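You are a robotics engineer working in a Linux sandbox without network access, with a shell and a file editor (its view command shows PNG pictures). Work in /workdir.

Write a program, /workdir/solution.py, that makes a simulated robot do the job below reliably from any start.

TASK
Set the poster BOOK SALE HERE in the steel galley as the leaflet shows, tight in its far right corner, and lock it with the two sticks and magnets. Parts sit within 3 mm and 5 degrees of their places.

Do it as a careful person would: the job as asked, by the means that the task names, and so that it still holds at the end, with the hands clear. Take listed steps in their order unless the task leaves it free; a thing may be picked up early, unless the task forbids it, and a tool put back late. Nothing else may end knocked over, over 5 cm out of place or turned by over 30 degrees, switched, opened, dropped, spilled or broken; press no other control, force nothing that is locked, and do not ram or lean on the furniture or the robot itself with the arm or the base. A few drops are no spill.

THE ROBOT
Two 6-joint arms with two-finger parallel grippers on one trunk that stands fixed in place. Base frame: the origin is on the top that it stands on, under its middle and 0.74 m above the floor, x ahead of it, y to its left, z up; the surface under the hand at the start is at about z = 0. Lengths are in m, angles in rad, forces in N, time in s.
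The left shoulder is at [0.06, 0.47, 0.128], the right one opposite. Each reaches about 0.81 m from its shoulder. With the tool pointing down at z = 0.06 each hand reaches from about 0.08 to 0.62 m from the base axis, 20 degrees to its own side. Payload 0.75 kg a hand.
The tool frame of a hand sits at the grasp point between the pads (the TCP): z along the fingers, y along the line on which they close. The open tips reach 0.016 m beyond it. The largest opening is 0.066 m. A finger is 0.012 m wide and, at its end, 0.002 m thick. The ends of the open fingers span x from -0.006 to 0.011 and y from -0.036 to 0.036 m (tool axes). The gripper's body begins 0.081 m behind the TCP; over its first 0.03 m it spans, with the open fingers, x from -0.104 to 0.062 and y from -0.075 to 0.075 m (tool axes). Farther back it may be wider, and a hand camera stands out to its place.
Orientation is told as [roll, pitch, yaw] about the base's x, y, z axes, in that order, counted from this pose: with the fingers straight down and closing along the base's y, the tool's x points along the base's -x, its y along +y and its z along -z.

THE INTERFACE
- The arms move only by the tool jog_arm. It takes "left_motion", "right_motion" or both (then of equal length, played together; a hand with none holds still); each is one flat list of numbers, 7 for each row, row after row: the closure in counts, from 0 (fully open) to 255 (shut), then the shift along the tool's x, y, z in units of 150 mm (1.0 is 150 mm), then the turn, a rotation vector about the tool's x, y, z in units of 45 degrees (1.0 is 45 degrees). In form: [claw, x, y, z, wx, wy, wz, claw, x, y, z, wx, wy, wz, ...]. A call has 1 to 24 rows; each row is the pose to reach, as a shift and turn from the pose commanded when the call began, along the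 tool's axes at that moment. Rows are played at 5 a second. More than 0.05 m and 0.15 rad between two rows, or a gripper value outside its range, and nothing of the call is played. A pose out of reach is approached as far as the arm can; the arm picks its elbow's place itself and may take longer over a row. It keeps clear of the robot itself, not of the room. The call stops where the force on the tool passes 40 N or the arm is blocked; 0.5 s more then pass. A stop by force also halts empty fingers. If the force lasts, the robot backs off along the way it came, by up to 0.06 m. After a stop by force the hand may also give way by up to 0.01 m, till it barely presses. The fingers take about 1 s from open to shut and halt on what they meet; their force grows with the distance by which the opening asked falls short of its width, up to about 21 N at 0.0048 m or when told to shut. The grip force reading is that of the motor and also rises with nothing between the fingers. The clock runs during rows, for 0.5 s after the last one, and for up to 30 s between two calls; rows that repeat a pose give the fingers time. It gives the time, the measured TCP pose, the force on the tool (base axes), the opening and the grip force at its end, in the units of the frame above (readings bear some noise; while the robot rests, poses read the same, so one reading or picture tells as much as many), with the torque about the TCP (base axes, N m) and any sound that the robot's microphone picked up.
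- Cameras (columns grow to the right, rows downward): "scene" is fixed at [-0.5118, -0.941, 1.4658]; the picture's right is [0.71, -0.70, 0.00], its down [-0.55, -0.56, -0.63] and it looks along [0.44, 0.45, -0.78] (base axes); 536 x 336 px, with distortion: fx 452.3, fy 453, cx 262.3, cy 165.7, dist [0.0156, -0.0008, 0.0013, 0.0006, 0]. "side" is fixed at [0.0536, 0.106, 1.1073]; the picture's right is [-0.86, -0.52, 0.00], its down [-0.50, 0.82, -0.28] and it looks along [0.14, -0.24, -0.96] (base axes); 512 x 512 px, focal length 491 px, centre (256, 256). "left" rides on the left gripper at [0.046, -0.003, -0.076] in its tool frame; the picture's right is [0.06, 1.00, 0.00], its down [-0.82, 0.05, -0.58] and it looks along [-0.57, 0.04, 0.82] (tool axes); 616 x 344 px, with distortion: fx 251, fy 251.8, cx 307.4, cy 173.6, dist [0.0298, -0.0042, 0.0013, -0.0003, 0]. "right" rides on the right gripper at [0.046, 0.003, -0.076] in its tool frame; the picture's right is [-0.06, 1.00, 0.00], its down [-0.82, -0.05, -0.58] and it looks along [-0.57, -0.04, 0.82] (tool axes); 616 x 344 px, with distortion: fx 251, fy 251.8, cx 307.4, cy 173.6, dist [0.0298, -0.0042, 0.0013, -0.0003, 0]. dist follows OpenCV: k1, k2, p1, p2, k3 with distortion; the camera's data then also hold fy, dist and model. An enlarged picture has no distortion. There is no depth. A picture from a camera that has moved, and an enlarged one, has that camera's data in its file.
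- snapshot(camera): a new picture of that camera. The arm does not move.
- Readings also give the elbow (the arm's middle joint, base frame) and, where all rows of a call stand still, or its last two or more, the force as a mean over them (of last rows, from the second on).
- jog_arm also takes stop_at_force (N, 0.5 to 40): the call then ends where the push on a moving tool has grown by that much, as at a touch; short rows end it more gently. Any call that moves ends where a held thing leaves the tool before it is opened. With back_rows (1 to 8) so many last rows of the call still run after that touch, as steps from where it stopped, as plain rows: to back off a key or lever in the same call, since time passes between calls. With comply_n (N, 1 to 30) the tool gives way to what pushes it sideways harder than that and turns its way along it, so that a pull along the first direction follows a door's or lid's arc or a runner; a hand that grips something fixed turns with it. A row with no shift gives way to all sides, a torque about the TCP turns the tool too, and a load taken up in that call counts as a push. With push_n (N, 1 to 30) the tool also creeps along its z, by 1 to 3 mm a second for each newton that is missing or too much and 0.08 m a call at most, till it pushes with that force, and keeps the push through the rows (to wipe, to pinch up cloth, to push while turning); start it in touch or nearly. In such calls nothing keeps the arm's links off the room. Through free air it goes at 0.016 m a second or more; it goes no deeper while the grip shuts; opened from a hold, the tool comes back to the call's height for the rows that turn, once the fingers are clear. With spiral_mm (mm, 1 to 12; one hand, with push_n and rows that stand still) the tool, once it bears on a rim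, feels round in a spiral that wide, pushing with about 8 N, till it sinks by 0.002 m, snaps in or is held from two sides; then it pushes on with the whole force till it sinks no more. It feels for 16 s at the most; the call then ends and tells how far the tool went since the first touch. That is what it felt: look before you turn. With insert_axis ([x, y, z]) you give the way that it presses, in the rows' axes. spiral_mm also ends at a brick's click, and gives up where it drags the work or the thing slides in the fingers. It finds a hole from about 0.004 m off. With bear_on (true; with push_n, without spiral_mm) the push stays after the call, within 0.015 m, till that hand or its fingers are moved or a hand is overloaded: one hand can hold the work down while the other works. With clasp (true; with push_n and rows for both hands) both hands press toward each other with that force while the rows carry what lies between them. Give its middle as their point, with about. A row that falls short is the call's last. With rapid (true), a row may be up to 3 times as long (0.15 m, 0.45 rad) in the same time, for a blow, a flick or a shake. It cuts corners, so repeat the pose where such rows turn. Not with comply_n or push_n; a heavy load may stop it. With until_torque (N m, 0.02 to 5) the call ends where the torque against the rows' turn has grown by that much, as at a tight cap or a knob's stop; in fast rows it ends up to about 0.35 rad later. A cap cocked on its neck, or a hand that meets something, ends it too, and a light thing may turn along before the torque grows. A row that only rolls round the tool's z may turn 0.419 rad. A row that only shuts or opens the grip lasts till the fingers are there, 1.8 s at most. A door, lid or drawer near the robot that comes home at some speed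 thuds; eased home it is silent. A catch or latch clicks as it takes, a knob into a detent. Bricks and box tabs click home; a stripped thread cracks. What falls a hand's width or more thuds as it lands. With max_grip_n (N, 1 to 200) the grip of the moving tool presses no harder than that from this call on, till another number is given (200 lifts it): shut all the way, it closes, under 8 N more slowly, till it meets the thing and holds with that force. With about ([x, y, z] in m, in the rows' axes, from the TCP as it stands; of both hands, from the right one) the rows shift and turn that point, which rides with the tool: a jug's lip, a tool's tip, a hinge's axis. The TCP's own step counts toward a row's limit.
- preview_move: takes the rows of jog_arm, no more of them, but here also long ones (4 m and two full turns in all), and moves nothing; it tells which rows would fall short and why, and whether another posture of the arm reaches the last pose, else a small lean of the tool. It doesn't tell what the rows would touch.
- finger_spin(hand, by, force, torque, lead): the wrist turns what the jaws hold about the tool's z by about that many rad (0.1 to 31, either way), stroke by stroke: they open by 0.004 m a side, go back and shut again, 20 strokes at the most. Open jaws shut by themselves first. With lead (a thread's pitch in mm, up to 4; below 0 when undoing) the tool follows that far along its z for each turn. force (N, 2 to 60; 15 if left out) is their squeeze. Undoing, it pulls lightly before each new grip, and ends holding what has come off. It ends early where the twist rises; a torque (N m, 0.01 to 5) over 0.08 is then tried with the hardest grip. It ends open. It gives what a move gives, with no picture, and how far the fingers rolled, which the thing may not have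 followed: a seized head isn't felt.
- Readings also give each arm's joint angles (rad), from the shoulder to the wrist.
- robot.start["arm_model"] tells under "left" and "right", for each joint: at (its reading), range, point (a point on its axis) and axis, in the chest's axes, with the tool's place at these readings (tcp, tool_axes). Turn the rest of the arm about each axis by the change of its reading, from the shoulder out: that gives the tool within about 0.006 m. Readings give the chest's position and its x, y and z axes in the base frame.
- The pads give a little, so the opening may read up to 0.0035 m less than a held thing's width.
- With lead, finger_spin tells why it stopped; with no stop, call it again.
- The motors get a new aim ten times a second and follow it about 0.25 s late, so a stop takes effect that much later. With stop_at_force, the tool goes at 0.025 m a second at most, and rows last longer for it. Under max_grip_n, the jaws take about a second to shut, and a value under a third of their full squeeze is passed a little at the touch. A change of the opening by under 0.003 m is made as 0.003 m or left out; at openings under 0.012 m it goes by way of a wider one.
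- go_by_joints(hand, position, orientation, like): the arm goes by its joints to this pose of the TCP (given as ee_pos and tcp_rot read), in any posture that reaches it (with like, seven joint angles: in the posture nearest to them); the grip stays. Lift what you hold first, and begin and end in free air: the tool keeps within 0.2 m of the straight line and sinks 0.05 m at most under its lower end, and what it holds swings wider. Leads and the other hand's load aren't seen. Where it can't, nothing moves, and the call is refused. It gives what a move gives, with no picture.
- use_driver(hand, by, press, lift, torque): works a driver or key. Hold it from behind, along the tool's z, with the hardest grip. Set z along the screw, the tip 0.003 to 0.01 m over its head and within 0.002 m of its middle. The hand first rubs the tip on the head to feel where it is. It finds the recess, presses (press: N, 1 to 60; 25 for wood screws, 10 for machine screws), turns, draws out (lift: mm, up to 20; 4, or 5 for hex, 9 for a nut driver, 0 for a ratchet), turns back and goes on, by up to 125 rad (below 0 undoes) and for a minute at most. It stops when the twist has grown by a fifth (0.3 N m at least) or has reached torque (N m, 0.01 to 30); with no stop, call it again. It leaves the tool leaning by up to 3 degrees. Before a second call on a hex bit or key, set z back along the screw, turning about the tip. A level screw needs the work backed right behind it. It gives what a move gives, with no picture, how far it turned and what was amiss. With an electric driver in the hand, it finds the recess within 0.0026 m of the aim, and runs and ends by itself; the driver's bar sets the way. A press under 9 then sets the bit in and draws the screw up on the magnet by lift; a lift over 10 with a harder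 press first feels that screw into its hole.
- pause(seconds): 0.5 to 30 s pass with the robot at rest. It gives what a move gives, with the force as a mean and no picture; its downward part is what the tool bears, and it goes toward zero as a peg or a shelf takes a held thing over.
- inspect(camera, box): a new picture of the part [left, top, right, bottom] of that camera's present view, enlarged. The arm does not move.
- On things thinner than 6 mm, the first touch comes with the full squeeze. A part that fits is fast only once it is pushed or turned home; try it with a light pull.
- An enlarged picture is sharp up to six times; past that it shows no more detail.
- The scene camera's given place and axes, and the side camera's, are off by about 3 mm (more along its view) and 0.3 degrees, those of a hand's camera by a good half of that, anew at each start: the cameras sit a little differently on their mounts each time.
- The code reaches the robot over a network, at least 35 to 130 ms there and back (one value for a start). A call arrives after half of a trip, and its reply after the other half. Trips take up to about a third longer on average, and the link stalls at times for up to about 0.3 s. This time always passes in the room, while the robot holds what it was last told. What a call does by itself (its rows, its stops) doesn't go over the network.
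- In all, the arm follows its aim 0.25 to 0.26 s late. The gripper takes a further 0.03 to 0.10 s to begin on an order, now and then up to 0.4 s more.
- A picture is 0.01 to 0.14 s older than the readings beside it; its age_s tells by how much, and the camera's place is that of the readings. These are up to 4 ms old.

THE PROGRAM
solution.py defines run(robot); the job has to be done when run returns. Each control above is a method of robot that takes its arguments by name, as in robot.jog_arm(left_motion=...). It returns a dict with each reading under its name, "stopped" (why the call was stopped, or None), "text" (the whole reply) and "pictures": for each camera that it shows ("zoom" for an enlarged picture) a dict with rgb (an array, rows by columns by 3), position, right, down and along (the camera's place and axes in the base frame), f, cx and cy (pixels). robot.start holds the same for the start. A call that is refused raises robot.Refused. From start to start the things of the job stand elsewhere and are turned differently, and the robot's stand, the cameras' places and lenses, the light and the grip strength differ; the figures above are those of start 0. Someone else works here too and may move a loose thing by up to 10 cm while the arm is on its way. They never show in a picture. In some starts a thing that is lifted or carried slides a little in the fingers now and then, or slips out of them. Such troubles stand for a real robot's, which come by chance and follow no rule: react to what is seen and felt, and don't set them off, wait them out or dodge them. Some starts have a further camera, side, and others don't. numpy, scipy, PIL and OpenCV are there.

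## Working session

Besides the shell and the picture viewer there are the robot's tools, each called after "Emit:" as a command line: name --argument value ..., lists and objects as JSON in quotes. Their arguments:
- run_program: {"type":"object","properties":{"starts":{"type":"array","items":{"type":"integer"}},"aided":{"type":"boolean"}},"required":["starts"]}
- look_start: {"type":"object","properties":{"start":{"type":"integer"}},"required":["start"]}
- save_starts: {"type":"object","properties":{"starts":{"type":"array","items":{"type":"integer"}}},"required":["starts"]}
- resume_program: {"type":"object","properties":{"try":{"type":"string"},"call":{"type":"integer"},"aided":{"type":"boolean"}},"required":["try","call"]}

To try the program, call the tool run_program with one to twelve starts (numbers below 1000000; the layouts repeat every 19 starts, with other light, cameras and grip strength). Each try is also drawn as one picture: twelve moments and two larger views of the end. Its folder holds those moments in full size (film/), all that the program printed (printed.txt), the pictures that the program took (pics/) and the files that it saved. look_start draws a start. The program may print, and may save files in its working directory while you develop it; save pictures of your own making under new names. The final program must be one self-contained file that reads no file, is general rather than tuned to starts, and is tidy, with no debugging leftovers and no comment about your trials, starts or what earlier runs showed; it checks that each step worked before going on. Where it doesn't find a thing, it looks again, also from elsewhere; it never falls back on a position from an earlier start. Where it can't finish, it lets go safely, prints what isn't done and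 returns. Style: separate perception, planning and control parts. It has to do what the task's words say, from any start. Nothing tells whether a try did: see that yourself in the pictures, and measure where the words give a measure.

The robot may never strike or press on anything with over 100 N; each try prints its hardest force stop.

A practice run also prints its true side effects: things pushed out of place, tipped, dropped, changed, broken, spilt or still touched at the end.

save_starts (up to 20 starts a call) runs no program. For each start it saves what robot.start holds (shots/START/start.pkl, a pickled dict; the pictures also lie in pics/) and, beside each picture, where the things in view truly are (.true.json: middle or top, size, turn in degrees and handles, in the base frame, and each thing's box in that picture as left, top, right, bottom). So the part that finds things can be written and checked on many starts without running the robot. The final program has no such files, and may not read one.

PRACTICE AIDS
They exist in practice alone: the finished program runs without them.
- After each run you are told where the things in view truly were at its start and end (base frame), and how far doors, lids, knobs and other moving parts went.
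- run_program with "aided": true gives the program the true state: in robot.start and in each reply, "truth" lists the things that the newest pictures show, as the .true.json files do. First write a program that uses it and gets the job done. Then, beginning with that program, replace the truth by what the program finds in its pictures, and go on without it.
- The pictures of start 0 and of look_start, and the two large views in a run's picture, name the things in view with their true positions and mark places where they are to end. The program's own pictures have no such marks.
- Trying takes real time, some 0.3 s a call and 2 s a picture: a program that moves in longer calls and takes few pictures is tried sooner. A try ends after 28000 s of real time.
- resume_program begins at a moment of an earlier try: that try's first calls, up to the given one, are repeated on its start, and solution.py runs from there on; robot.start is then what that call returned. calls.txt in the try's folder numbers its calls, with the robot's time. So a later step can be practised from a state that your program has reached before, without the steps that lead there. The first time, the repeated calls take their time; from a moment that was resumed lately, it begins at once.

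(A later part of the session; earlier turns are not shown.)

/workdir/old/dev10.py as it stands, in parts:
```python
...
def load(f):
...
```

Emit:
run_program --starts '[151,145,155,156,157,158,159,160,161,162,163,164]'

```text
start 151: the program ran to its end; ended at 1108 s after 595 calls; force stops 0; side effects: none; picture: runs/029_start151/film.png
truly, at the start (base frame, m): letter b block middle [0.168, -0.315, 0.012], turned -111.0 degrees; letter o block middle [0.277, 0.348, 0.021], turned -8.0 degrees; letter o block middle [0.358, -0.267, 0.021], turned 107.0 degrees; letter k block middle [0.056, 0.092, 0.012], turned 118.0 degrees; thin spacing strip middle [0.405, 0.165, 0.017], turned -90.0 degrees; letter s block middle [0.192, -0.235, 0.012], turned -6.0 degrees; letter a block middle [0.488, 0.001, 0.021], turned 139.0 degrees; letter l block middle [0.495, 0.293, 0.021], turned -162.0 degrees; letter e block middle [0.182, 0.02, 0.012], turned 146.0 degrees; thin spacing strip middle [0.499, 0.155, 0.017], turned 62.0 degrees; letter h block middle [0.333, 0.121, 0.021], turned -86.0 degrees; letter e block middle [0.132, -0.08, 0.012], turned 50.0 degrees; letter r block middle [0.255, -0.191, 0.021], turned -88.0 degrees; letter e block middle [0.395, -0.365, 0.021], turned 37.0 degrees; long side stick middle [0.405, -0.245, 0.017], turned -90.0 degrees; short foot stick middle [0.48, -0.339, 0.017], turned -69.0 degrees
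truly, at the end (base frame, m): letter b block middle [0.418, -0.117, 0.025], turned -90.0 degrees; letter o block middle [0.418, -0.057, 0.025], turned 90.0 degrees; letter o block middle [0.418, -0.087, 0.025], turned -90.0 degrees; letter k block middle [0.418, -0.027, 0.025], turned -90.0 degrees; thin spacing strip middle [0.393, -0.072, 0.021], turned -90.0 degrees; letter s block middle [0.368, -0.117, 0.025], turned -90.0 degrees; letter a block middle [0.368, -0.087, 0.025], turned -90.0 degrees; letter l block middle [0.368, -0.057, 0.025], turned -90.0 degrees; letter e block middle [0.318, -0.087, 0.025], turned -90.0 degrees; thin spacing strip middle [0.343, -0.072, 0.021], turned 90.0 degrees; letter h block middle [0.318, -0.117, 0.025], turned -90.0 degrees; letter e block middle [0.368, -0.027, 0.025], turned -90.0 degrees; letter r block middle [0.318, -0.057, 0.025], turned -90.0 degrees; letter e block middle [0.318, -0.027, 0.025], turned -90.0 degrees; long side stick middle [0.369, -0.002, 0.021], turned 0.0 degrees; short foot stick middle [0.287, -0.072, 0.021], turned -90.0 degrees
The poster is set and locked.
wall 1998 cpu 85 calls 595 pics 137 MB 158

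start 145: the program ran to its end; ended at 1174 s after 625 calls; force stops 0; side effects: none; picture: runs/029_start145/film.png
truly, at the start (base frame, m): letter b block middle [0.226, -0.364, 0.018], turned 53.0 degrees; letter o block middle [0.262, 0.291, 0.021], turned -106.0 degrees; letter o block middle [0.289, -0.283, 0.021], turned -31.0 degrees; letter k block middle [0.165, 0.318, 0.012], turned 177.0 degrees; thin spacing strip middle [0.5, 0.286, 0.017], turned -108.0 degrees; letter s block middle [0.173, -0.089, 0.012], turned 102.0 degrees; letter a block middle [0.518, 0.131, 0.018], turned 157.0 degrees; letter l block middle [0.399, 0.472, 0.021], turned -116.0 degrees; letter e block middle [0.181, 0.213, 0.012], turned 62.0 degrees; thin spacing strip middle [0.45, 0.265, 0.017], turned -90.0 degrees; letter h block middle [0.4, 0.411, 0.021], turned 131.0 degrees; letter e block middle [0.166, 0.015, 0.012], turned 83.0 degrees; letter r block middle [0.234, -0.122, 0.021], turned 2.0 degrees; letter e block middle [0.371, -0.26, 0.021], turned -25.0 degrees; long side stick middle [0.405, -0.145, 0.017], turned -90.0 degrees; short foot stick middle [0.466, -0.26, 0.017], turned -64.0 degrees
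truly, at the end (base frame, m): letter b block middle [0.419, -0.016, 0.025], turned -90.0 degrees; letter o block middle [0.419, 0.014, 0.025], turned 90.0 degrees; letter o block middle [0.419, 0.044, 0.025], turned -90.0 degrees; letter k block middle [0.418, 0.074, 0.025], turned -90.0 degrees; thin spacing strip middle [0.344, 0.029, 0.021], turned 90.0 degrees; letter s block middle [0.369, -0.016, 0.025], turned -90.0 degrees; letter a block middle [0.369, 0.014, 0.025], turned -90.0 degrees; letter l block middle [0.369, 0.044, 0.025], turned -90.0 degrees; letter e block middle [0.319, 0.074, 0.025], turned -90.0 degrees; thin spacing strip middle [0.394, 0.029, 0.021], turned 90.0 degrees; letter h block middle [0.319, -0.016, 0.025], turned -90.0 degrees; letter e block middle [0.368, 0.074, 0.025], turned -90.0 degrees; letter r block middle [0.319, 0.044, 0.025], turned -90.0 degrees; letter e block middle [0.319, 0.014, 0.025], turned -90.0 degrees; long side stick middle [0.369, 0.099, 0.021], turned -180.0 degrees; short foot stick middle [0.288, 0.028, 0.021], turned -90.0 degrees
The poster is set and locked.
wall 2131 cpu 91 calls 625 pics 148 MB 160

start 155: the program ran to its end; ended at 1160 s after 641 calls; force stops 0; side effects: none; picture: runs/029_start155/film.png
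truly, at the start (base frame, m): letter b block middle [0.218, -0.307, 0.021], turned 18.0 degrees; letter o block middle [0.217, 0.395, 0.017], turned 93.0 degrees; letter o block middle [0.312, -0.283, 0.021], turned 89.0 degrees; letter k block middle [0.146, -0.087, 0.012], turned 52.0 degrees; thin spacing strip middle [0.481, 0.02, 0.017], turned 79.0 degrees; letter s block middle [0.255, -0.254, 0.021], turned -90.0 degrees; letter a block middle [0.322, 0.347, 0.021], turned -167.0 degrees; letter l block middle [0.386, 0.342, 0.021], turned -170.0 degrees; letter e block middle [0.282, 0.113, 0.021], turned -21.0 degrees; thin spacing strip middle [0.505, 0.344, 0.017], turned -51.0 degrees; letter h block middle [0.5, 0.124, 0.021], turned 88.0 degrees; letter e block middle [0.127, -0.191, 0.012], turned 172.0 degrees; letter r block middle [0.218, -0.193, 0.021], turned 19.0 degrees; letter e block middle [0.346, -0.35, 0.021], turned -79.0 degrees; long side stick middle [0.385, -0.219, 0.017], turned -93.0 degrees; short foot stick middle [0.468, -0.334, 0.017], turned -101.0 degrees
truly, at the end (base frame, m): letter b block middle [0.418, -0.116, 0.025], turned -90.0 degrees; letter o block middle [0.418, -0.056, 0.025], turned -90.0 degrees; letter o block middle [0.418, -0.086, 0.025], turned 90.0 degrees; letter k block middle [0.418, -0.026, 0.025], turned -90.0 degrees; thin spacing strip middle [0.393, -0.071, 0.021], turned 90.0 degrees; letter s block middle [0.368, -0.116, 0.025], turned -90.0 degrees; letter a block middle [0.368, -0.086, 0.025], turned -90.0 degrees; letter l block middle [0.368, -0.056, 0.025], turned -90.0 degrees; letter e block middle [0.318, -0.026, 0.025], turned -90.0 degrees; thin spacing strip middle [0.343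, -0.071, 0.021], turned 90.0 degrees; letter h block middle [0.318, -0.116, 0.025], turned -90.0 degrees; letter e block middle [0.368, -0.026, 0.025], turned -90.0 degrees; letter r block middle [0.318, -0.056, 0.025], turned -90.0 degrees; letter e block middle [0.318, -0.086, 0.025], turned -90.0 degrees; long side stick middle [0.369, -0.001, 0.021], turned 0.0 degrees; short foot stick middle [0.287, -0.071, 0.021], turned -90.0 degrees
The poster is set and locked.
wall 2101 cpu 100 calls 641 pics 147 MB 158

start 156: the program ran to its end; ended at 1123 s after 607 calls; force stops 0; side effects: none; picture: runs/029_start156/film.png
truly, at the start (base frame, m): letter b block middle [0.26, -0.4, 0.021], turned 9.0 degrees; letter o block middle [0.171, 0.363, 0.012], turned -54.0 degrees; letter o block middle [0.333, -0.254, 0.021], turned -88.0 degrees; letter k block middle [0.248, 0.313, 0.021], turned 173.0 degrees; thin spacing strip middle [0.516, 0.235, 0.016], turned 131.0 degrees; letter s block middle [0.255, -0.254, 0.021], turned -90.0 degrees; letter a block middle [0.506, 0.104, 0.021], turned 120.0 degrees; letter l block middle [0.324, 0.302, 0.021], turned -153.0 degrees; letter e block middle [0.176, 0.006, 0.012], turned -16.0 degrees; thin spacing strip middle [0.468, 0.336, 0.017], turned -173.0 degrees; letter h block middle [0.317, 0.198, 0.021], turned 77.0 degrees; letter e block middle [0.165, -0.285, 0.012], turned -174.0 degrees; letter r block middle [0.213, -0.2, 0.021], turned -3.0 degrees; letter e block middle [0.308, -0.339, 0.021], turned -2.0 degrees; long side stick middle [0.405, -0.245, 0.017], turned -90.0 degrees; short foot stick middle [0.492, -0.276, 0.017], turned 89.0 degrees
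truly, at the end (base frame, m): letter b block middle [0.419, -0.116, 0.025], turned -90.0 degrees; letter o block middle [0.418, -0.056, 0.025], turned 90.0 degrees; letter o block middle [0.419, -0.086, 0.025], turned -90.0 degrees; letter k block middle [0.418, -0.026, 0.025], turned -90.0 degrees; thin spacing strip middle [0.394, -0.071, 0.021], turned 90.0 degrees; letter s block middle [0.369, -0.116, 0.025], turned -90.0 degrees; letter a block middle [0.369, -0.086, 0.025], turned -90.0 degrees; letter l block middle [0.368, -0.056, 0.025], turned -90.0 degrees; letter e block middle [0.368, -0.026, 0.025], turned -90.0 degrees; thin spacing strip middle [0.344, -0.071, 0.021], turned 90.0 degrees; letter h block middle [0.319, -0.116, 0.025], turned -90.0 degrees; letter e block middle [0.319, -0.086, 0.025], turned -90.0 degrees; letter r block middle [0.318, -0.056, 0.025], turned -90.0 degrees; letter e block middle [0.318, -0.026, 0.025], turned -90.0 degrees; long side stick middle [0.369, -0.001, 0.021], turned -180.0 degrees; short foot stick middle [0.288, -0.072, 0.021], turned 90.0 degrees
Setback: stopped in row 6 (left hand): the held thing left the tool; the commanded pose is now the measured one
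The poster is set and locked.
wall 2021 cpu 83 calls 607 pics 145 MB 158

start 157: the program ran to its end; ended at 1300 s after 668 calls; force stops 1, the hardest at 40 N; side effects: none; picture: runs/029_start157/film.png
truly, at the start (base frame, m): letter b block middle [0.114, -0.089, 0.012], turned 161.0 degrees; letter o block middle [0.286, 0.481, 0.021], turned 119.0 degrees; letter o block middle [0.304, -0.285, 0.021], turned -20.0 degrees; letter k block middle [0.276, 0.401, 0.021], turned -111.0 degrees; thin spacing strip middle [0.499, 0.141, 0.017], turned 56.0 degrees; letter s block middle [0.242, -0.17, 0.021], turned -163.0 degrees; letter a block middle [0.291, 0.26, 0.021], turned -171.0 degrees; letter l block middle [0.372, 0.378, 0.021], turned 47.0 degrees; letter e block middle [0.174, 0.211, 0.012], turned 120.0 degrees; thin spacing strip middle [0.482, 0.3, 0.017], turned 34.0 degrees; letter h block middle [0.369, 0.454, 0.021], turned -133.0 degrees; letter e block middle [0.17, -0.279, 0.012], turned 2.0 degrees; letter r block middle [0.255, -0.091, 0.021], turned -88.0 degrees; letter e block middle [0.298, -0.365, 0.018], turned 158.0 degrees; long side stick middle [0.405, -0.145, 0.017], turned -90.0 degrees; short foot stick middle [0.477, -0.185, 0.017], turned -87.0 degrees
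truly, at the end (base frame, m): letter b block middle [0.418, -0.016, 0.025], turned -90.0 degrees; letter o block middle [0.418, 0.014, 0.025], turned -90.0 degrees; letter o block middle [0.418, 0.044, 0.025], turned -90.0 degrees; letter k block middle [0.418, 0.074, 0.025], turned -90.0 degrees; thin spacing strip middle [0.343, 0.029, 0.021], turned 90.0 degrees; letter s block middle [0.368, -0.016, 0.025], turned -90.0 degrees; letter a block middle [0.368, 0.014, 0.025], turned -90.0 degrees; letter l block middle [0.368, 0.044, 0.025], turned -90.0 degrees; letter e block middle [0.368, 0.074, 0.025], turned -90.0 degrees; thin spacing strip middle [0.393, 0.029, 0.021], turned -90.0 degrees; letter h block middle [0.318, -0.016, 0.025], turned -90.0 degrees; letter e block middle [0.318, 0.014, 0.025], turned -90.0 degrees; letter r block middle [0.318, 0.044, 0.025], turned -90.0 degrees; letter e block middle [0.318, 0.074, 0.025], turned -90.0 degrees; long side stick middle [0.368, 0.099, 0.021], turned -180.0 degrees; short foot stick middle [0.287, 0.029, 0.021], turned -90.0 degrees
The poster is set and locked.
wall 2260 cpu 101 calls 668 pics 154 MB 158

start 158: the program ran to its end; ended at 1169 s after 625 calls; force stops 0; side effects: none; picture: runs/029_start158/film.png
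truly, at the start (base frame, m): letter b block middle [0.279, -0.43, 0.021], turned -35.0 degrees; letter o block middle [0.212, 0.175, 0.021], turned 12.0 degrees; letter o block middle [0.344, -0.405, 0.021], turned -26.0 degrees; letter k block middle [0.174, 0.384, 0.012], turned -65.0 degrees; thin spacing strip middle [0.355, 0.171, 0.017], turned 25.0 degrees; letter s block middle [0.236, -0.245, 0.021], turned 115.0 degrees; letter a block middle [0.304, 0.38, 0.021], turned 8.0 degrees; letter l block middle [0.385, 0.282, 0.021], turned -58.0 degrees; letter e block middle [0.173, 0.06, 0.012], turned -125.0 degrees; thin spacing strip middle [0.5, 0.11, 0.017], turned -5.0 degrees; letter h block middle [0.506, 0.163, 0.021], turned 110.0 degrees; letter e block middle [0.212, -0.382, 0.021], turned -176.0 degrees; letter r block middle [0.172, -0.25, 0.012], turned -116.0 degrees; letter e block middle [0.326, -0.277, 0.021], turned 84.0 degrees; long side stick middle [0.405, -0.245, 0.017], turned -90.0 degrees; short foot stick middle [0.453, -0.268, 0.017], turned 96.0 degrees
truly, at the end (base frame, m): letter b block middle [0.419, -0.116, 0.025], turned -90.0 degrees; letter o block middle [0.419, -0.056, 0.025], turned 90.0 degrees; letter o block middle [0.419, -0.086, 0.025], turned 90.0 degrees; letter k block middle [0.419, -0.026, 0.025], turned -90.0 degrees; thin spacing strip middle [0.394, -0.071, 0.021], turned -90.0 degrees; letter s block middle [0.369, -0.117, 0.025], turned -90.0 degrees; letter a block middle [0.369, -0.087, 0.025], turned -90.0 degrees; letter l block middle [0.369, -0.057, 0.025], turned -90.0 degrees; letter e block middle [0.319, -0.027, 0.025], turned -90.0 degrees; thin spacing strip middle [0.344, -0.072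, 0.021], turned -90.0 degrees; letter h block middle [0.319, -0.117, 0.025], turned -90.0 degrees; letter e block middle [0.319, -0.087, 0.025], turned -90.0 degrees; letter r block middle [0.319, -0.057, 0.025], turned -90.0 degrees; letter e block middle [0.369, -0.027, 0.025], turned -90.0 degrees; long side stick middle [0.37, -0.002, 0.021], turned 0.0 degrees; short foot stick middle [0.288, -0.072, 0.021], turned -90.0 degrees
The poster is set and locked.
wall 2188 cpu 91 calls 625 pics 147 MB 159

start 159: the program ran to its end; ended at 1352 s after 699 calls; force stops 1, the hardest at 40 N; side effects: none; picture: runs/029_start159/film.png
truly, at the start (base frame, m): letter b block middle [0.169, -0.361, 0.012], turned 51.0 degrees; letter o block middle [0.244, 0.443, 0.021], turned 12.0 degrees; letter o block middle [0.333, -0.154, 0.021], turned -88.0 degrees; letter k block middle [0.14, 0.083, 0.012], turned 165.0 degrees; thin spacing strip middle [0.49, 0.047, 0.017], turned -105.0 degrees; letter s block middle [0.248, -0.196, 0.021], turned 2.0 degrees; letter a block middle [0.4, 0.294, 0.021], turned -20.0 degrees; letter l block middle [0.379, 0.385, 0.021], turned -112.0 degrees; letter e block middle [0.193, 0.245, 0.017], turned 52.0 degrees; thin spacing strip middle [0.518, 0.283, 0.016], turned 129.0 degrees; letter h block middle [0.508, 0.383, 0.021], turned -77.0 degrees; letter e block middle [0.184, -0.247, 0.012], turned -26.0 degrees; letter r block middle [0.199, -0.099, 0.018], turned 149.0 degrees; letter e block middle [0.371, -0.304, 0.021], turned -122.0 degrees; long side stick middle [0.405, -0.145, 0.017], turned -90.0 degrees; short foot stick middle [0.46, -0.145, 0.017], turned -90.0 degrees
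truly, at the end (base frame, m): letter b block middle [0.418, -0.016, 0.025], turned -90.0 degrees; letter o block middle [0.418, 0.014, 0.025], turned 90.0 degrees; letter o block middle [0.418, 0.044, 0.025], turned -90.0 degrees; letter k block middle [0.418, 0.074, 0.025], turned -90.0 degrees; thin spacing strip middle [0.343, 0.029, 0.021], turned 90.0 degrees; letter s block middle [0.368, -0.016, 0.025], turned -90.0 degrees; letter a block middle [0.368, 0.014, 0.025], turned -90.0 degrees; letter l block middle [0.368, 0.044, 0.025], turned -90.0 degrees; letter e block middle [0.368, 0.074, 0.025], turned -90.0 degrees; thin spacing strip middle [0.393, 0.029, 0.021], turned 90.0 degrees; letter h block middle [0.318, -0.016, 0.025], turned -90.0 degrees; letter e block middle [0.318, 0.014, 0.025], turned -90.0 degrees; letter r block middle [0.318, 0.044, 0.025], turned -90.0 degrees; letter e block middle [0.318, 0.074, 0.025], turned -90.0 degrees; long side stick middle [0.368, 0.099, 0.021], turned -180.0 degrees; short foot stick middle [0.287, 0.029, 0.021], turned -90.0 degrees
The poster is set and locked.
wall 2348 cpu 92 calls 699 pics 158 MB 159

start 160: the program ran to its end; ended at 1209 s after 623 calls; force stops 0; side effects: none; picture: runs/029_start160/film.png
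truly, at the start (base frame, m): letter b block middle [0.169, -0.297, 0.012], turned 39.0 degrees; letter o block middle [0.222, 0.458, 0.021], turned -6.0 degrees; letter o block middle [0.333, -0.154, 0.021], turned -88.0 degrees; letter k block middle [0.286, 0.269, 0.021], turned 138.0 degrees; thin spacing strip middle [0.521, 0.212, 0.008], turned -89.0 degrees; letter s block middle [0.255, -0.154, 0.021], turned -90.0 degrees; letter a block middle [0.386, 0.404, 0.021], turned 71.0 degrees; letter l block middle [0.423, 0.225, 0.021], turned 151.0 degrees; letter e block middle [0.169, 0.128, 0.012], turned -143.0 degrees; thin spacing strip middle [0.379, 0.462, 0.017], turned -168.0 degrees; letter h block middle [0.493, 0.436, 0.021], turned 107.0 degrees; letter e block middle [0.228, -0.23, 0.021], turned -21.0 degrees; letter r block middle [0.172, -0.111, 0.012], turned 96.0 degrees; letter e block middle [0.333, -0.259, 0.021], turned 22.0 degrees; long side stick middle [0.405, -0.145, 0.017], turned -90.0 degrees; short foot stick middle [0.445, -0.121, 0.017], turned 86.0 degrees
truly, at the end (base frame, m): letter b block middle [0.418, -0.016, 0.025], turned -90.0 degrees; letter o block middle [0.418, 0.014, 0.025], turned 90.0 degrees; letter o block middle [0.418, 0.044, 0.025], turned 90.0 degrees; letter k block middle [0.418, 0.073, 0.025], turned -90.0 degrees; thin spacing strip middle [0.343, 0.029, 0.021], turned -90.0 degrees; letter s block middle [0.368, -0.016, 0.025], turned -90.0 degrees; letter a block middle [0.368, 0.014, 0.025], turned -90.0 degrees; letter l block middle [0.368, 0.044, 0.025], turned -90.0 degrees; letter e block middle [0.368, 0.074, 0.025], turned -90.0 degrees; thin spacing strip middle [0.393, 0.029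, 0.021], turned 90.0 degrees; letter h block middle [0.318, -0.016, 0.025], turned -90.0 degrees; letter e block middle [0.318, 0.073, 0.025], turned -90.0 degrees; letter r block middle [0.318, 0.043, 0.025], turned -90.0 degrees; letter e block middle [0.318, 0.014, 0.025], turned -90.0 degrees; long side stick middle [0.369, 0.099, 0.021], turned 0.0 degrees; short foot stick middle [0.287, 0.028, 0.021], turned 90.0 degrees
The poster is set and locked.
wall 2182 cpu 102 calls 623 pics 148 MB 158

start 161: the program ran to its end; ended at 1127 s after 619 calls; force stops 0; side effects: none; picture: runs/029_start161/film.png
truly, at the start (base frame, m): letter b block middle [0.2, -0.408, 0.018], turned 168.0 degrees; letter o block middle [0.107, 0.072, 0.012], turned -100.0 degrees; letter o block middle [0.332, -0.275, 0.021], turned -50.0 degrees; letter k block middle [0.177, 0.314, 0.012], turned -77.0 degrees; thin spacing strip middle [0.297, 0.224, 0.017], turned -88.0 degrees; letter s block middle [0.175, -0.182, 0.012], turned -56.0 degrees; letter a block middle [0.488, -0.043, 0.021], turned -150.0 degrees; letter l block middle [0.387, 0.366, 0.021], turned 161.0 degrees; letter e block middle [0.188, 0.147, 0.016], turned 77.0 degrees; thin spacing strip middle [0.518, 0.175, 0.016], turned -32.0 degrees; letter h block middle [0.352, 0.165, 0.021], turned 175.0 degrees; letter e block middle [0.169, -0.3, 0.012], turned 161.0 degrees; letter r block middle [0.237, -0.22, 0.021], turned 173.0 degrees; letter e block middle [0.376, -0.459, 0.02], turned -42.0 degrees; long side stick middle [0.392, -0.283, 0.017], turned -87.0 degrees; short foot stick middle [0.46, -0.245, 0.017], turned -90.0 degrees
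truly, at the end (base frame, m): letter b block middle [0.419, -0.117, 0.025], turned -90.0 degrees; letter o block middle [0.419, -0.057, 0.025], turned -90.0 degrees; letter o block middle [0.419, -0.087, 0.025], turned -90.0 degrees; letter k block middle [0.419, -0.027, 0.025], turned -90.0 degrees; thin spacing strip middle [0.394, -0.072, 0.021], turned 90.0 degrees; letter s block middle [0.369, -0.117, 0.025], turned -90.0 degrees; letter a block middle [0.369, -0.087, 0.025], turned -90.0 degrees; letter l block middle [0.369, -0.057, 0.025], turned -90.0 degrees; letter e block middle [0.319, -0.027, 0.025], turned -90.0 degrees; thin spacing strip middle [0.344, -0.072, 0.021], turned -90.0 degrees; letter h block middle [0.319, -0.117, 0.025], turned -90.0 degrees; letter e block middle [0.369, -0.027, 0.025], turned -90.0 degrees; letter r block middle [0.319, -0.057, 0.025], turned -90.0 degrees; letter e block middle [0.319, -0.087, 0.025], turned -90.0 degrees; long side stick middle [0.369, -0.002, 0.021], turned 0.0 degrees; short foot stick middle [0.288, -0.072, 0.021], turned -90.0 degrees
The poster is set and locked.
wall 2144 cpu 90 calls 619 pics 141 MB 160

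start 162: the program ran to its end; ended at 1090 s after 566 calls; force stops 0; side effects: none; picture: runs/029_start162/film.png
truly, at the start (base frame, m): letter b block middle [0.116, -0.2, 0.012], turned 69.0 degrees; letter o block middle [0.233, 0.185, 0.021], turned 48.0 degrees; letter o block middle [0.32, -0.289, 0.021], turned -158.0 degrees; letter k block middle [0.174, 0.33, 0.012], turned 46.0 degrees; thin spacing strip middle [0.427, 0.347, 0.017], turned 19.0 degrees; letter s block middle [0.241, -0.257, 0.021], turned 172.0 degrees; letter a block middle [0.3, 0.354, 0.021], turned -85.0 degrees; letter l block middle [0.348, 0.133, 0.021], turned -65.0 degrees; letter e block middle [0.171, 0.091, 0.012], turned 98.0 degrees; thin spacing strip middle [0.448, 0.213, 0.017], turned -149.0 degrees; letter h block middle [0.487, 0.123, 0.021], turned 7.0 degrees; letter e block middle [0.222, -0.446, 0.021], turned 19.0 degrees; letter r block middle [0.198, -0.191, 0.018], turned 56.0 degrees; letter e block middle [0.284, -0.451, 0.021], turned 17.0 degrees; long side stick middle [0.405, -0.245, 0.017], turned -90.0 degrees; short foot stick middle [0.447, -0.312, 0.017], turned 86.0 degrees
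truly, at the end (base frame, m): letter b block middle [0.419, -0.116, 0.025], turned -90.0 degrees; letter o block middle [0.419, -0.056, 0.025], turned -90.0 degrees; letter o block middle [0.419, -0.086, 0.025], turned 90.0 degrees; letter k block middle [0.419, -0.026, 0.025], turned -90.0 degrees; thin spacing strip middle [0.344, -0.071, 0.021], turned -90.0 degrees; letter s block middle [0.369, -0.116, 0.025], turned -90.0 degrees; letter a block middle [0.369, -0.086, 0.025], turned -90.0 degrees; letter l block middle [0.369, -0.056, 0.025], turned -90.0 degrees; letter e block middle [0.319, -0.026, 0.025], turned -90.0 degrees; thin spacing strip middle [0.394, -0.071, 0.021], turned 90.0 degrees; letter h block middle [0.319, -0.116, 0.025], turned -90.0 degrees; letter e block middle [0.369, -0.026, 0.025], turned -90.0 degrees; letter r block middle [0.319, -0.056, 0.025], turned -90.0 degrees; letter e block middle [0.319, -0.086, 0.025], turned -90.0 degrees; long side stick middle [0.369, -0.001, 0.021], turned 0.0 degrees; short foot stick middle [0.288, -0.072, 0.021], turned 90.0 degrees
The poster is set and locked.
wall 1947 cpu 77 calls 566 pics 139 MB 159

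start 163: the program ran to its end; ended at 1033 s after 575 calls; force stops 0; side effects: none; picture: runs/029_start163/film.png
truly, at the start (base frame, m): letter b block middle [0.223, -0.34, 0.021], turned -125.0 degrees; letter o block middle [0.268, 0.389, 0.021], turned 178.0 degrees; letter o block middle [0.306, -0.258, 0.021], turned 0.0 degrees; letter k block middle [0.196, 0.336, 0.017], turned -7.0 degrees; thin spacing strip middle [0.31, 0.405, 0.017], turned -86.0 degrees; letter s block middle [0.18, -0.128, 0.012], turned 2.0 degrees; letter a block middle [0.494, 0.163, 0.021], turned -81.0 degrees; letter l block middle [0.367, 0.378, 0.021], turned 152.0 degrees; letter e block middle [0.229, 0.154, 0.021], turned -66.0 degrees; thin spacing strip middle [0.518, 0.084, 0.016], turned -25.0 degrees; letter h block middle [0.503, 0.31, 0.021], turned -115.0 degrees; letter e block middle [0.222, -0.415, 0.018], turned -140.0 degrees; letter r block middle [0.241, -0.207, 0.021], turned -36.0 degrees; letter e block middle [0.447, -0.369, 0.021], turned -9.0 degrees; long side stick middle [0.405, -0.195, 0.017], turned -90.0 degrees; short foot stick middle [0.46, -0.195, 0.017], turned -90.0 degrees
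truly, at the end (base frame, m): letter b block middle [0.419, -0.066, 0.025], turned -90.0 degrees; letter o block middle [0.419, -0.006, 0.025], turned -90.0 degrees; letter o block middle [0.419, -0.036, 0.025], turned -90.0 degrees; letter k block middle [0.418, 0.024, 0.025], turned -90.0 degrees; thin spacing strip middle [0.394, -0.021, 0.021], turned -90.0 degrees; letter s block middle [0.369, -0.066, 0.025], turned -90.0 degrees; letter a block middle [0.369, -0.036, 0.025], turned -90.0 degrees; letter l block middle [0.369, -0.006, 0.025], turned -90.0 degrees; letter e block middle [0.368, 0.024, 0.025], turned -90.0 degrees; thin spacing strip middle [0.344, -0.021, 0.021], turned -90.0 degrees; letter h block middle [0.319, -0.066, 0.025], turned -90.0 degrees; letter e block middle [0.318, 0.024, 0.025], turned -90.0 degrees; letter r block middle [0.319, -0.006, 0.025], turned -90.0 degrees; letter e block middle [0.319, -0.036, 0.025], turned -90.0 degrees; long side stick middle [0.369, 0.049, 0.021], turned -180.0 degrees; short foot stick middle [0.288, -0.021, 0.021], turned -90.0 degrees
The poster is set and locked.
wall 1883 cpu 84 calls 575 pics 138 MB 159

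start 164: the program ran to its end; ended at 1266 s after 641 calls; force stops 0; side effects: none; picture: runs/029_start164/film.png
truly, at the start (base frame, m): letter b block middle [0.226, -0.364, 0.018], turned 53.0 degrees; letter o block middle [0.262, 0.291, 0.021], turned -106.0 degrees; letter o block middle [0.289, -0.283, 0.021], turned -31.0 degrees; letter k block middle [0.165, 0.318, 0.012], turned 177.0 degrees; thin spacing strip middle [0.5, 0.286, 0.017], turned -108.0 degrees; letter s block middle [0.173, -0.089, 0.012], turned 102.0 degrees; letter a block middle [0.518, 0.131, 0.018], turned 157.0 degrees; letter l block middle [0.399, 0.472, 0.021], turned -116.0 degrees; letter e block middle [0.181, 0.213, 0.012], turned 62.0 degrees; thin spacing strip middle [0.45, 0.265, 0.017], turned -90.0 degrees; letter h block middle [0.4, 0.411, 0.021], turned 131.0 degrees; letter e block middle [0.166, 0.015, 0.012], turned 83.0 degrees; letter r block middle [0.234, -0.122, 0.021], turned 2.0 degrees; letter e block middle [0.371, -0.26, 0.021], turned -25.0 degrees; long side stick middle [0.405, -0.145, 0.017], turned -90.0 degrees; short foot stick middle [0.466, -0.26, 0.017], turned -64.0 degrees
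truly, at the end (base frame, m): letter b block middle [0.419, -0.016, 0.025], turned -90.0 degrees; letter o block middle [0.419, 0.014, 0.025], turned 90.0 degrees; letter o block middle [0.419, 0.044, 0.025], turned -90.0 degrees; letter k block middle [0.419, 0.074, 0.025], turned -90.0 degrees; thin spacing strip middle [0.344, 0.029, 0.021], turned 90.0 degrees; letter s block middle [0.369, -0.016, 0.025], turned -90.0 degrees; letter a block middle [0.369, 0.014, 0.025], turned -90.0 degrees; letter l block middle [0.369, 0.044, 0.025], turned -90.0 degrees; letter e block middle [0.319, 0.074, 0.025], turned -90.0 degrees; thin spacing strip middle [0.394, 0.029, 0.021], turned 90.0 degrees; letter h block middle [0.319, -0.016, 0.025], turned -90.0 degrees; letter e block middle [0.369, 0.074, 0.025], turned -90.0 degrees; letter r block middle [0.319, 0.044, 0.025], turned -90.0 degrees; letter e block middle [0.319, 0.014, 0.025], turned -90.0 degrees; long side stick middle [0.369, 0.099, 0.021], turned -180.0 degrees; short foot stick middle [0.288, 0.028, 0.021], turned -90.0 degrees
The poster is set and locked.
wall 2261 cpu 98 calls 641 pics 151 MB 159
```

```bash
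cd /workdir; for d in runs/029_*; do echo -n "$d "; grep " look " $d/log.txt | tail -1 | sed 's/.*|//'; done; cat runs/028_start151/pics/790_right.json | head -c 900; echo; python - <<'E'
import glob,json,os,numpy as np
np.set_printoptions(precision=0,suppress=True)
d='runs/028_start151'
calls=[l.split() for l in open(d+'/calls.txt')]
snaps=[(int(c[0]),float(c[1])) for c in calls if c[3]=='snapshot']
fs=sorted(glob.glob(d+'/pics/*.json'),key=lambda s:int(os.path.basename(s).split('_')[0]))
print(len(snaps),len(fs),[os.path.basename(f) for f in fs[:6]])
fs=fs[len(fs)-len(snaps):]
for (n,t),f in zip(snaps,fs):
    j=json.load(open(f))
    if t>95: print(n,t,os.path.basename(f)[:-5],np.array(j['position'])*1e3)
E
```

```text
runs/029_start145  side 0.1 -0.2 -0.2 s0.94; magn 0.1 -2.1 -0.3 s0.88; magn 1.6 0.2 0.1 s0.81;
runs/029_start151  side 0.2 0.2 0.1 s0.87; magn -0.4 0.3 0.4 s0.92; magn -0.4 -0.1 -0.2 s0.78;
runs/029_start155  side 0.5 -0.1 -0.2 s0.99; magn -0.4 1.5 0.4 s0.91; magn 0.8 0.5 0.4 s0.87;
runs/029_start156  side 0.1 0.1 0.1 s0.79; magn -0.3 -2.0 0.4 s0.91; magn 1.6 -0.2 0.2 s0.80;
runs/029_start157  side 0.1 -0.2 0.1 s0.92; magn -1.1 -0.6 0.2 s0.86; magn -0.9 0.1 0.4 s0.83;
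runs/029_start158  side 0.1 0.4 0.2 s0.72; magn -1.0 -0.5 0.0 s0.81; magn 1.2 0.1 0.3 s0.93;
runs/029_start159  side -0.1 0.4 -0.1 s0.93; magn -0.4 -1.6 -0.3 s0.85; magn -0.6 0.5 0.1 s0.85;
runs/029_start160  side 0.0 -0.1 -0.1 s0.88; magn -0.3 0.0 -0.6 s0.73; magn 1.4 0.1 0.1 s0.86;
runs/029_start161  side 0.2 -0.2 -0.0 s0.98; magn -0.5 -0.1 0.2 s0.87; magn 0.2 0.2 -0.0 s0.92;
runs/029_start162  side 0.2 0.5 0.3 s0.69; magn -0.5 2.2 0.6 s0.95; magn 0.5 0.0 0.3 s0.92;
runs/029_start163  side 0.3 -0.0 0.2 s0.79; magn -0.3 0.2 0.3 s0.90; magn -0.2 0.0 -0.3 s0.77;
runs/029_start164  side 0.2 0.0 0.7 s0.78; magn -0.3 1.2 0.3 s0.88; magn -1.5 -0.0 -0.0 s0.84;
{"position": [0.4063, -0.0573, 0.1908], "right": [-0.0566, -0.9982, 0.0154], "down": [-0.9727, 0.0586, 0.2244], "along": [-0.2249, -0.0022, -0.9744], "f": 251.0, "cx": 307.4, "cy": 173.6, "fy": 251.8, "dist": [0.0298, -0.0042, 0.0013, -0.0003, 0], "model": "radial", "age_s": 0.022}
172 176 ['000_left.json', '000_scene.json', '000_side.json', '000_right.json', '006_right.json', '009_right.json']
63 103.3 075_right [ 154. -362.  150.]
69 113.7 083_right [ 404. -153.  165.]
77 124.3 092_right [ 405. -159.  166.]
79 128.9 095_right [ 294. -114.  130.]
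87 140.8 104_right [ 310. -114.  134.]
89 145.6 107_right [ 366. -299.  168.]
96 159.6 115_right [408. -45. 162.]
103 169.2 123_right [409. -56. 168.]
105 173.5 125_right [295. -84. 130.]
112 184.0 133_right [309. -82. 134.]
115 190.9 137_left [278. 343. 168.]
121 201.8 144_left [404. -49. 170.]
130 213.8 154_left [404. -58. 176.]
133 223.4 157_right [293. -54. 133.]
139 232.7 164_right [309. -52. 134.]
142 241.9 168_left [ 58.  91. 155.]
149 256.6 176_left [404.  -9. 174.]
157 267.2 185_left [407.  -8. 179.]
159 271.7 187_left [413.  96. 131.]
166 282.7 195_left [416.  76. 132.]
168 285.7 197_left [399. 262. 135.]
174 295.3 203_left [368.  36. 140.]
178 300.2 208_left [368.  34. 139.]
182 306.1 212_left [273.  64. 135.]
187 312.8 217_left [272.  64. 138.]
193 321.7 224_left [273.  64. 138.]
196 329.5 227_left [150. 174.  69.]
201 336.8 233_left [150. 172.  74.]
204 346.2 236_left [269.  92.  74.]
209 353.2 242_left [270.  94.  75.]
218 366.4 251_left [270.  94.  76.]
224 375.8 258_left [270.  94.  73.]
232 387.9 266_left [270.  93.  74.]
239 398.6 274_left [272.  95.  75.]
243 410.6 278_right [ 275. -100.  162.]
251 421.9 287_right [ 370. -130.  162.]
253 424.0 289_right [ 371. -145.  159.]
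255 426.6 291_right [ 277. -137.  159.]
263 437.6 300_right [ 277. -130.  167.]
266 446.1 303_left [364. 134. 214.]
268 449.9 305_left [362. 166. 294.]
270 453.8 307_left [284. 135. 263.]
272 457.4 309_left [370. 239. 265.]
274 461.2 312_left [413. 183. 265.]
276 464.6 314_left [346. 135. 263.]
278 468.2 316_left [314. 187. 214.]
280 471.6 318_left [319. 201. 300.]
282 475.5 320_left [235. 188. 263.]
284 478.6 322_left [322. 290. 265.]
286 482.1 324_left [395. 185. 265.]
288 485.7 327_left [317. 110. 264.]
291 495.6 330_right [277. -94. 165.]
297 504.3 336_right [ 373. -130.  163.]
304 514.1 344_right [ 370. -142.  165.]
306 518.6 346_right [278. -71. 131.]
312 527.8 352_right [300. -67. 131.]
314 531.0 354_right [ 147. -240.  148.]
321 542.7 362_right [360. -68. 158.]
328 552.0 369_right [359. -75. 166.]
330 554.8 371_right [421. -67. 184.]
332 559.4 373_right [ 246. -114.  132.]
338 568.9 379_right [ 259. -115.  134.]
340 573.2 382_right [436. -52. 136.]
347 587.1 389_right [434. -69. 138.]
354 596.6 396_right [444. -71. 143.]
357 606.0 400_right [ 418. -125.  182.]
360 615.7 403_right [406. -56. 192.]
364 627.8 407_left [359.  32. 132.]
374 643.2 418_left [367.  14. 137.]
376 648.7 420_left [486. 283. 166.]
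384 662.5 428_left [358. -59. 174.]
393 674.7 438_left [357. -67. 176.]
396 684.5 441_right [249. -53. 133.]
404 696.4 449_right [259. -52. 134.]
406 700.1 451_right [ 112. -109.  156.]
412 712.6 458_right [360.  11. 162.]
419 722.0 465_right [359.   3. 168.]
421 724.5 467_right [420. -64. 182.]
423 729.2 469_right [246. -24. 136.]
430 739.5 476_right [259. -24. 136.]
432 743.9 478_right [393. -81. 182.]
435 753.0 482_left [537. 233. 144.]
442 764.8 489_left [322.  24. 148.]
449 774.8 496_left [321.  15. 150.]
452 785.5 499_right [234. -69. 132.]
458 794.5 506_right [250. -66. 133.]
461 803.9 509_left [332. 124. 169.]
463 809.8 511_left [317. 115. 214.]
465 814.5 513_left [387. 126. 169.]
471 824.3 519_left [ 304. -108.  172.]
478 833.8 526_left [ 303. -114.  175.]
481 843.8 530_right [ 198. -115.  130.]
489 855.5 538_right [ 210. -114.  134.]
491 858.6 540_right [147.  43. 150.]
500 874.7 549_right [ 304. -123.  162.]
508 885.4 558_right [ 306. -127.  167.]
510 889.8 560_right [197. -85. 133.]
519 903.0 569_right [210. -84. 135.]
521 907.5 571_right [393. -82. 183.]
523 910.4 573_right [ 258. -152.  159.]
530 920.7 580_right [309.  -8. 160.]
539 932.7 590_right [312. -20. 167.]
541 937.2 592_right [197. -56. 132.]
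547 946.4 598_right [209. -55. 136.]
549 950.6 600_right [ 362. -393.  163.]
558 966.7 609_right [311.  21. 164.]
565 976.0 616_right [311.  15. 166.]
567 980.5 618_right [198. -25. 132.]
573 989.8 625_right [209. -24. 134.]
575 994.6 627_right [342. -81. 181.]
578 1002.7 630_right [ 504. -401.  161.]
585 1015.0 637_right [ 271. -132.  155.]
592 1025.1 644_right [ 270. -141.  164.]
594 1030.2 646_right [170. -71. 131.]
601 1040.8 654_right [190. -68. 133.]
603 1046.0 656_right [283. -81. 190.]
606 1053.4 659_right [ 408. -147.  145.]
612 1063.7 665_right [258.  15. 145.]
622 1077.6 675_right [274.  19. 150.]
624 1082.2 677_right [283. -80. 190.]
627 1091.2 681_left [361. 112. 132.]
636 1104.8 690_left [367.  94. 133.]
639 1113.9 693_right [284. -82. 196.]
642 1121.3 696_right [ 419. -126.  181.]
645 1130.9 699_right [406. -57. 190.]
647 1136.6 701_right [ 428. -531.  150.]
654 1148.3 708_right [ 258. -119.  175.]
662 1159.3 717_right [ 266. -117.  174.]
665 1166.4 720_right [ 418. -124.  177.]
668 1176.3 723_right [407. -58. 189.]
672 1186.7 727_left [370. 238. 171.]
680 1202.9 735_left [399.  26. 176.]
682 1205.1 737_left [380.  25. 175.]
693 1220.2 749_left [379.  17. 183.]
697 1231.6 753_right [342. -82. 182.]
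701 1243.0 757_left [397.  22. 177.]
709 1255.5 765_left [396.  25. 177.]
718 1267.9 774_left [395.  17. 183.]
722 1279.1 779_right [341. -82. 180.]
725 1287.3 782_right [ 399. -139.  191.]
727 1291.8 784_right [331. -73. 190.]
730 1301.3 787_right [ 417. -125.  181.]
733 1311.0 790_right [406. -57. 191.]
737 1322.7 794_left [371.  28. 188.]
```

```bash
cd /workdir && cat > mos.py <<'E'
import sys,glob,cv2,numpy as np,os
d=glob.glob('runs/'+sys.argv[1])[0]; ims=[]
for n in sys.argv[2:]:
    f=glob.glob(d+'/pics/%03d_*.png'%int(n))[0]
    im=cv2.resize(cv2.imread(f),(616,344)); cv2.putText(im,os.path.basename(f)[:-4],(4,20),0,.7,(255,255,0),2); ims.append(im)
while len(ims)%3: ims.append(ims[0]*0)
cv2.imwrite('tmp/a.png',np.vstack([np.hstack(ims[i:i+3]) for i in range(0,len(ims),3)]))
E
python mos.py 028_start151 197 203 208 212 217 224 227 233 236 242 251 274; sed -n 166,253p runs/028_start151/calls.txt | tr '\n' ';'
```

```text
166 282.7 s snapshot;167 285.7 s jog_arm;168 285.7 s snapshot;169 288.1 s jog_arm;170 289.7 s jog_arm;171 290.9 s jog_arm;172 292.6 s jog_arm;173 295.2 s jog_arm;174 295.3 s snapshot;175 297.2 s jog_arm;176 298.5 s jog_arm;177 300.1 s jog_arm;178 300.2 s snapshot;179 302.1 s jog_arm;180 303.8 s jog_arm;181 306.1 s jog_arm;182 306.1 s snapshot;183 308.3 s jog_arm;184 309.7 s jog_arm;185 311.6 s jog_arm;186 312.7 s jog_arm;187 312.8 s snapshot;188 315.0 s jog_arm;189 316.6 s jog_arm;190 317.9 s jog_arm;191 319.7 s jog_arm;192 321.6 s jog_arm;193 321.7 s snapshot;194 324.2 s jog_arm;195 329.4 s jog_arm;196 329.5 s snapshot;197 331.6 s jog_arm;198 333.2 s jog_arm;199 335.1 s jog_arm;200 336.7 s jog_arm;201 336.8 s snapshot;202 342.0 s jog_arm;203 346.2 s jog_arm;204 346.2 s snapshot;205 348.6 s jog_arm;206 350.0 s jog_arm;207 351.8 s jog_arm;208 353.2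 s jog_arm;209 353.2 s snapshot;210 355.6 s jog_arm;211 357.0 s jog_arm;212 358.4 s jog_arm;213 359.7 s jog_arm;214 361.3 s jog_arm;215 362.7 s jog_arm;216 364.4 s jog_arm;217 366.3 s jog_arm;218 366.4 s snapshot;219 368.9 s jog_arm;220 370.4 s jog_arm;221 371.8 s jog_arm;222 373.8 s jog_arm;223 375.8 s jog_arm;224 375.8 s snapshot;225 378.4 s jog_arm;226 380.0 s jog_arm;227 381.3 s jog_arm;228 382.7 s jog_arm;229 384.1 s jog_arm;230 385.8 s jog_arm;231 387.9 s jog_arm;232 387.9 s snapshot;233 390.3 s jog_arm;234 391.8 s jog_arm;235 393.6 s jog_arm;236 395.4 s jog_arm;237 397.2 s jog_arm;238 398.5 s jog_arm;239 398.6 s snapshot;240 402.8 s jog_arm;241 406.4 s jog_arm;242 410.6 s jog_arm;243 410.6 s snapshot;244 412.9 s jog_arm;245 414.4 s jog_arm;246 415.8 s jog_arm;247 417.0 s jog_arm;248 418.1 s jog_arm;249 419.9 s jog_arm;250 421.9 s jog_arm;251 421.9 s snapshot;252 423.9 s jog_arm;253 424.0 s snapshot;
```

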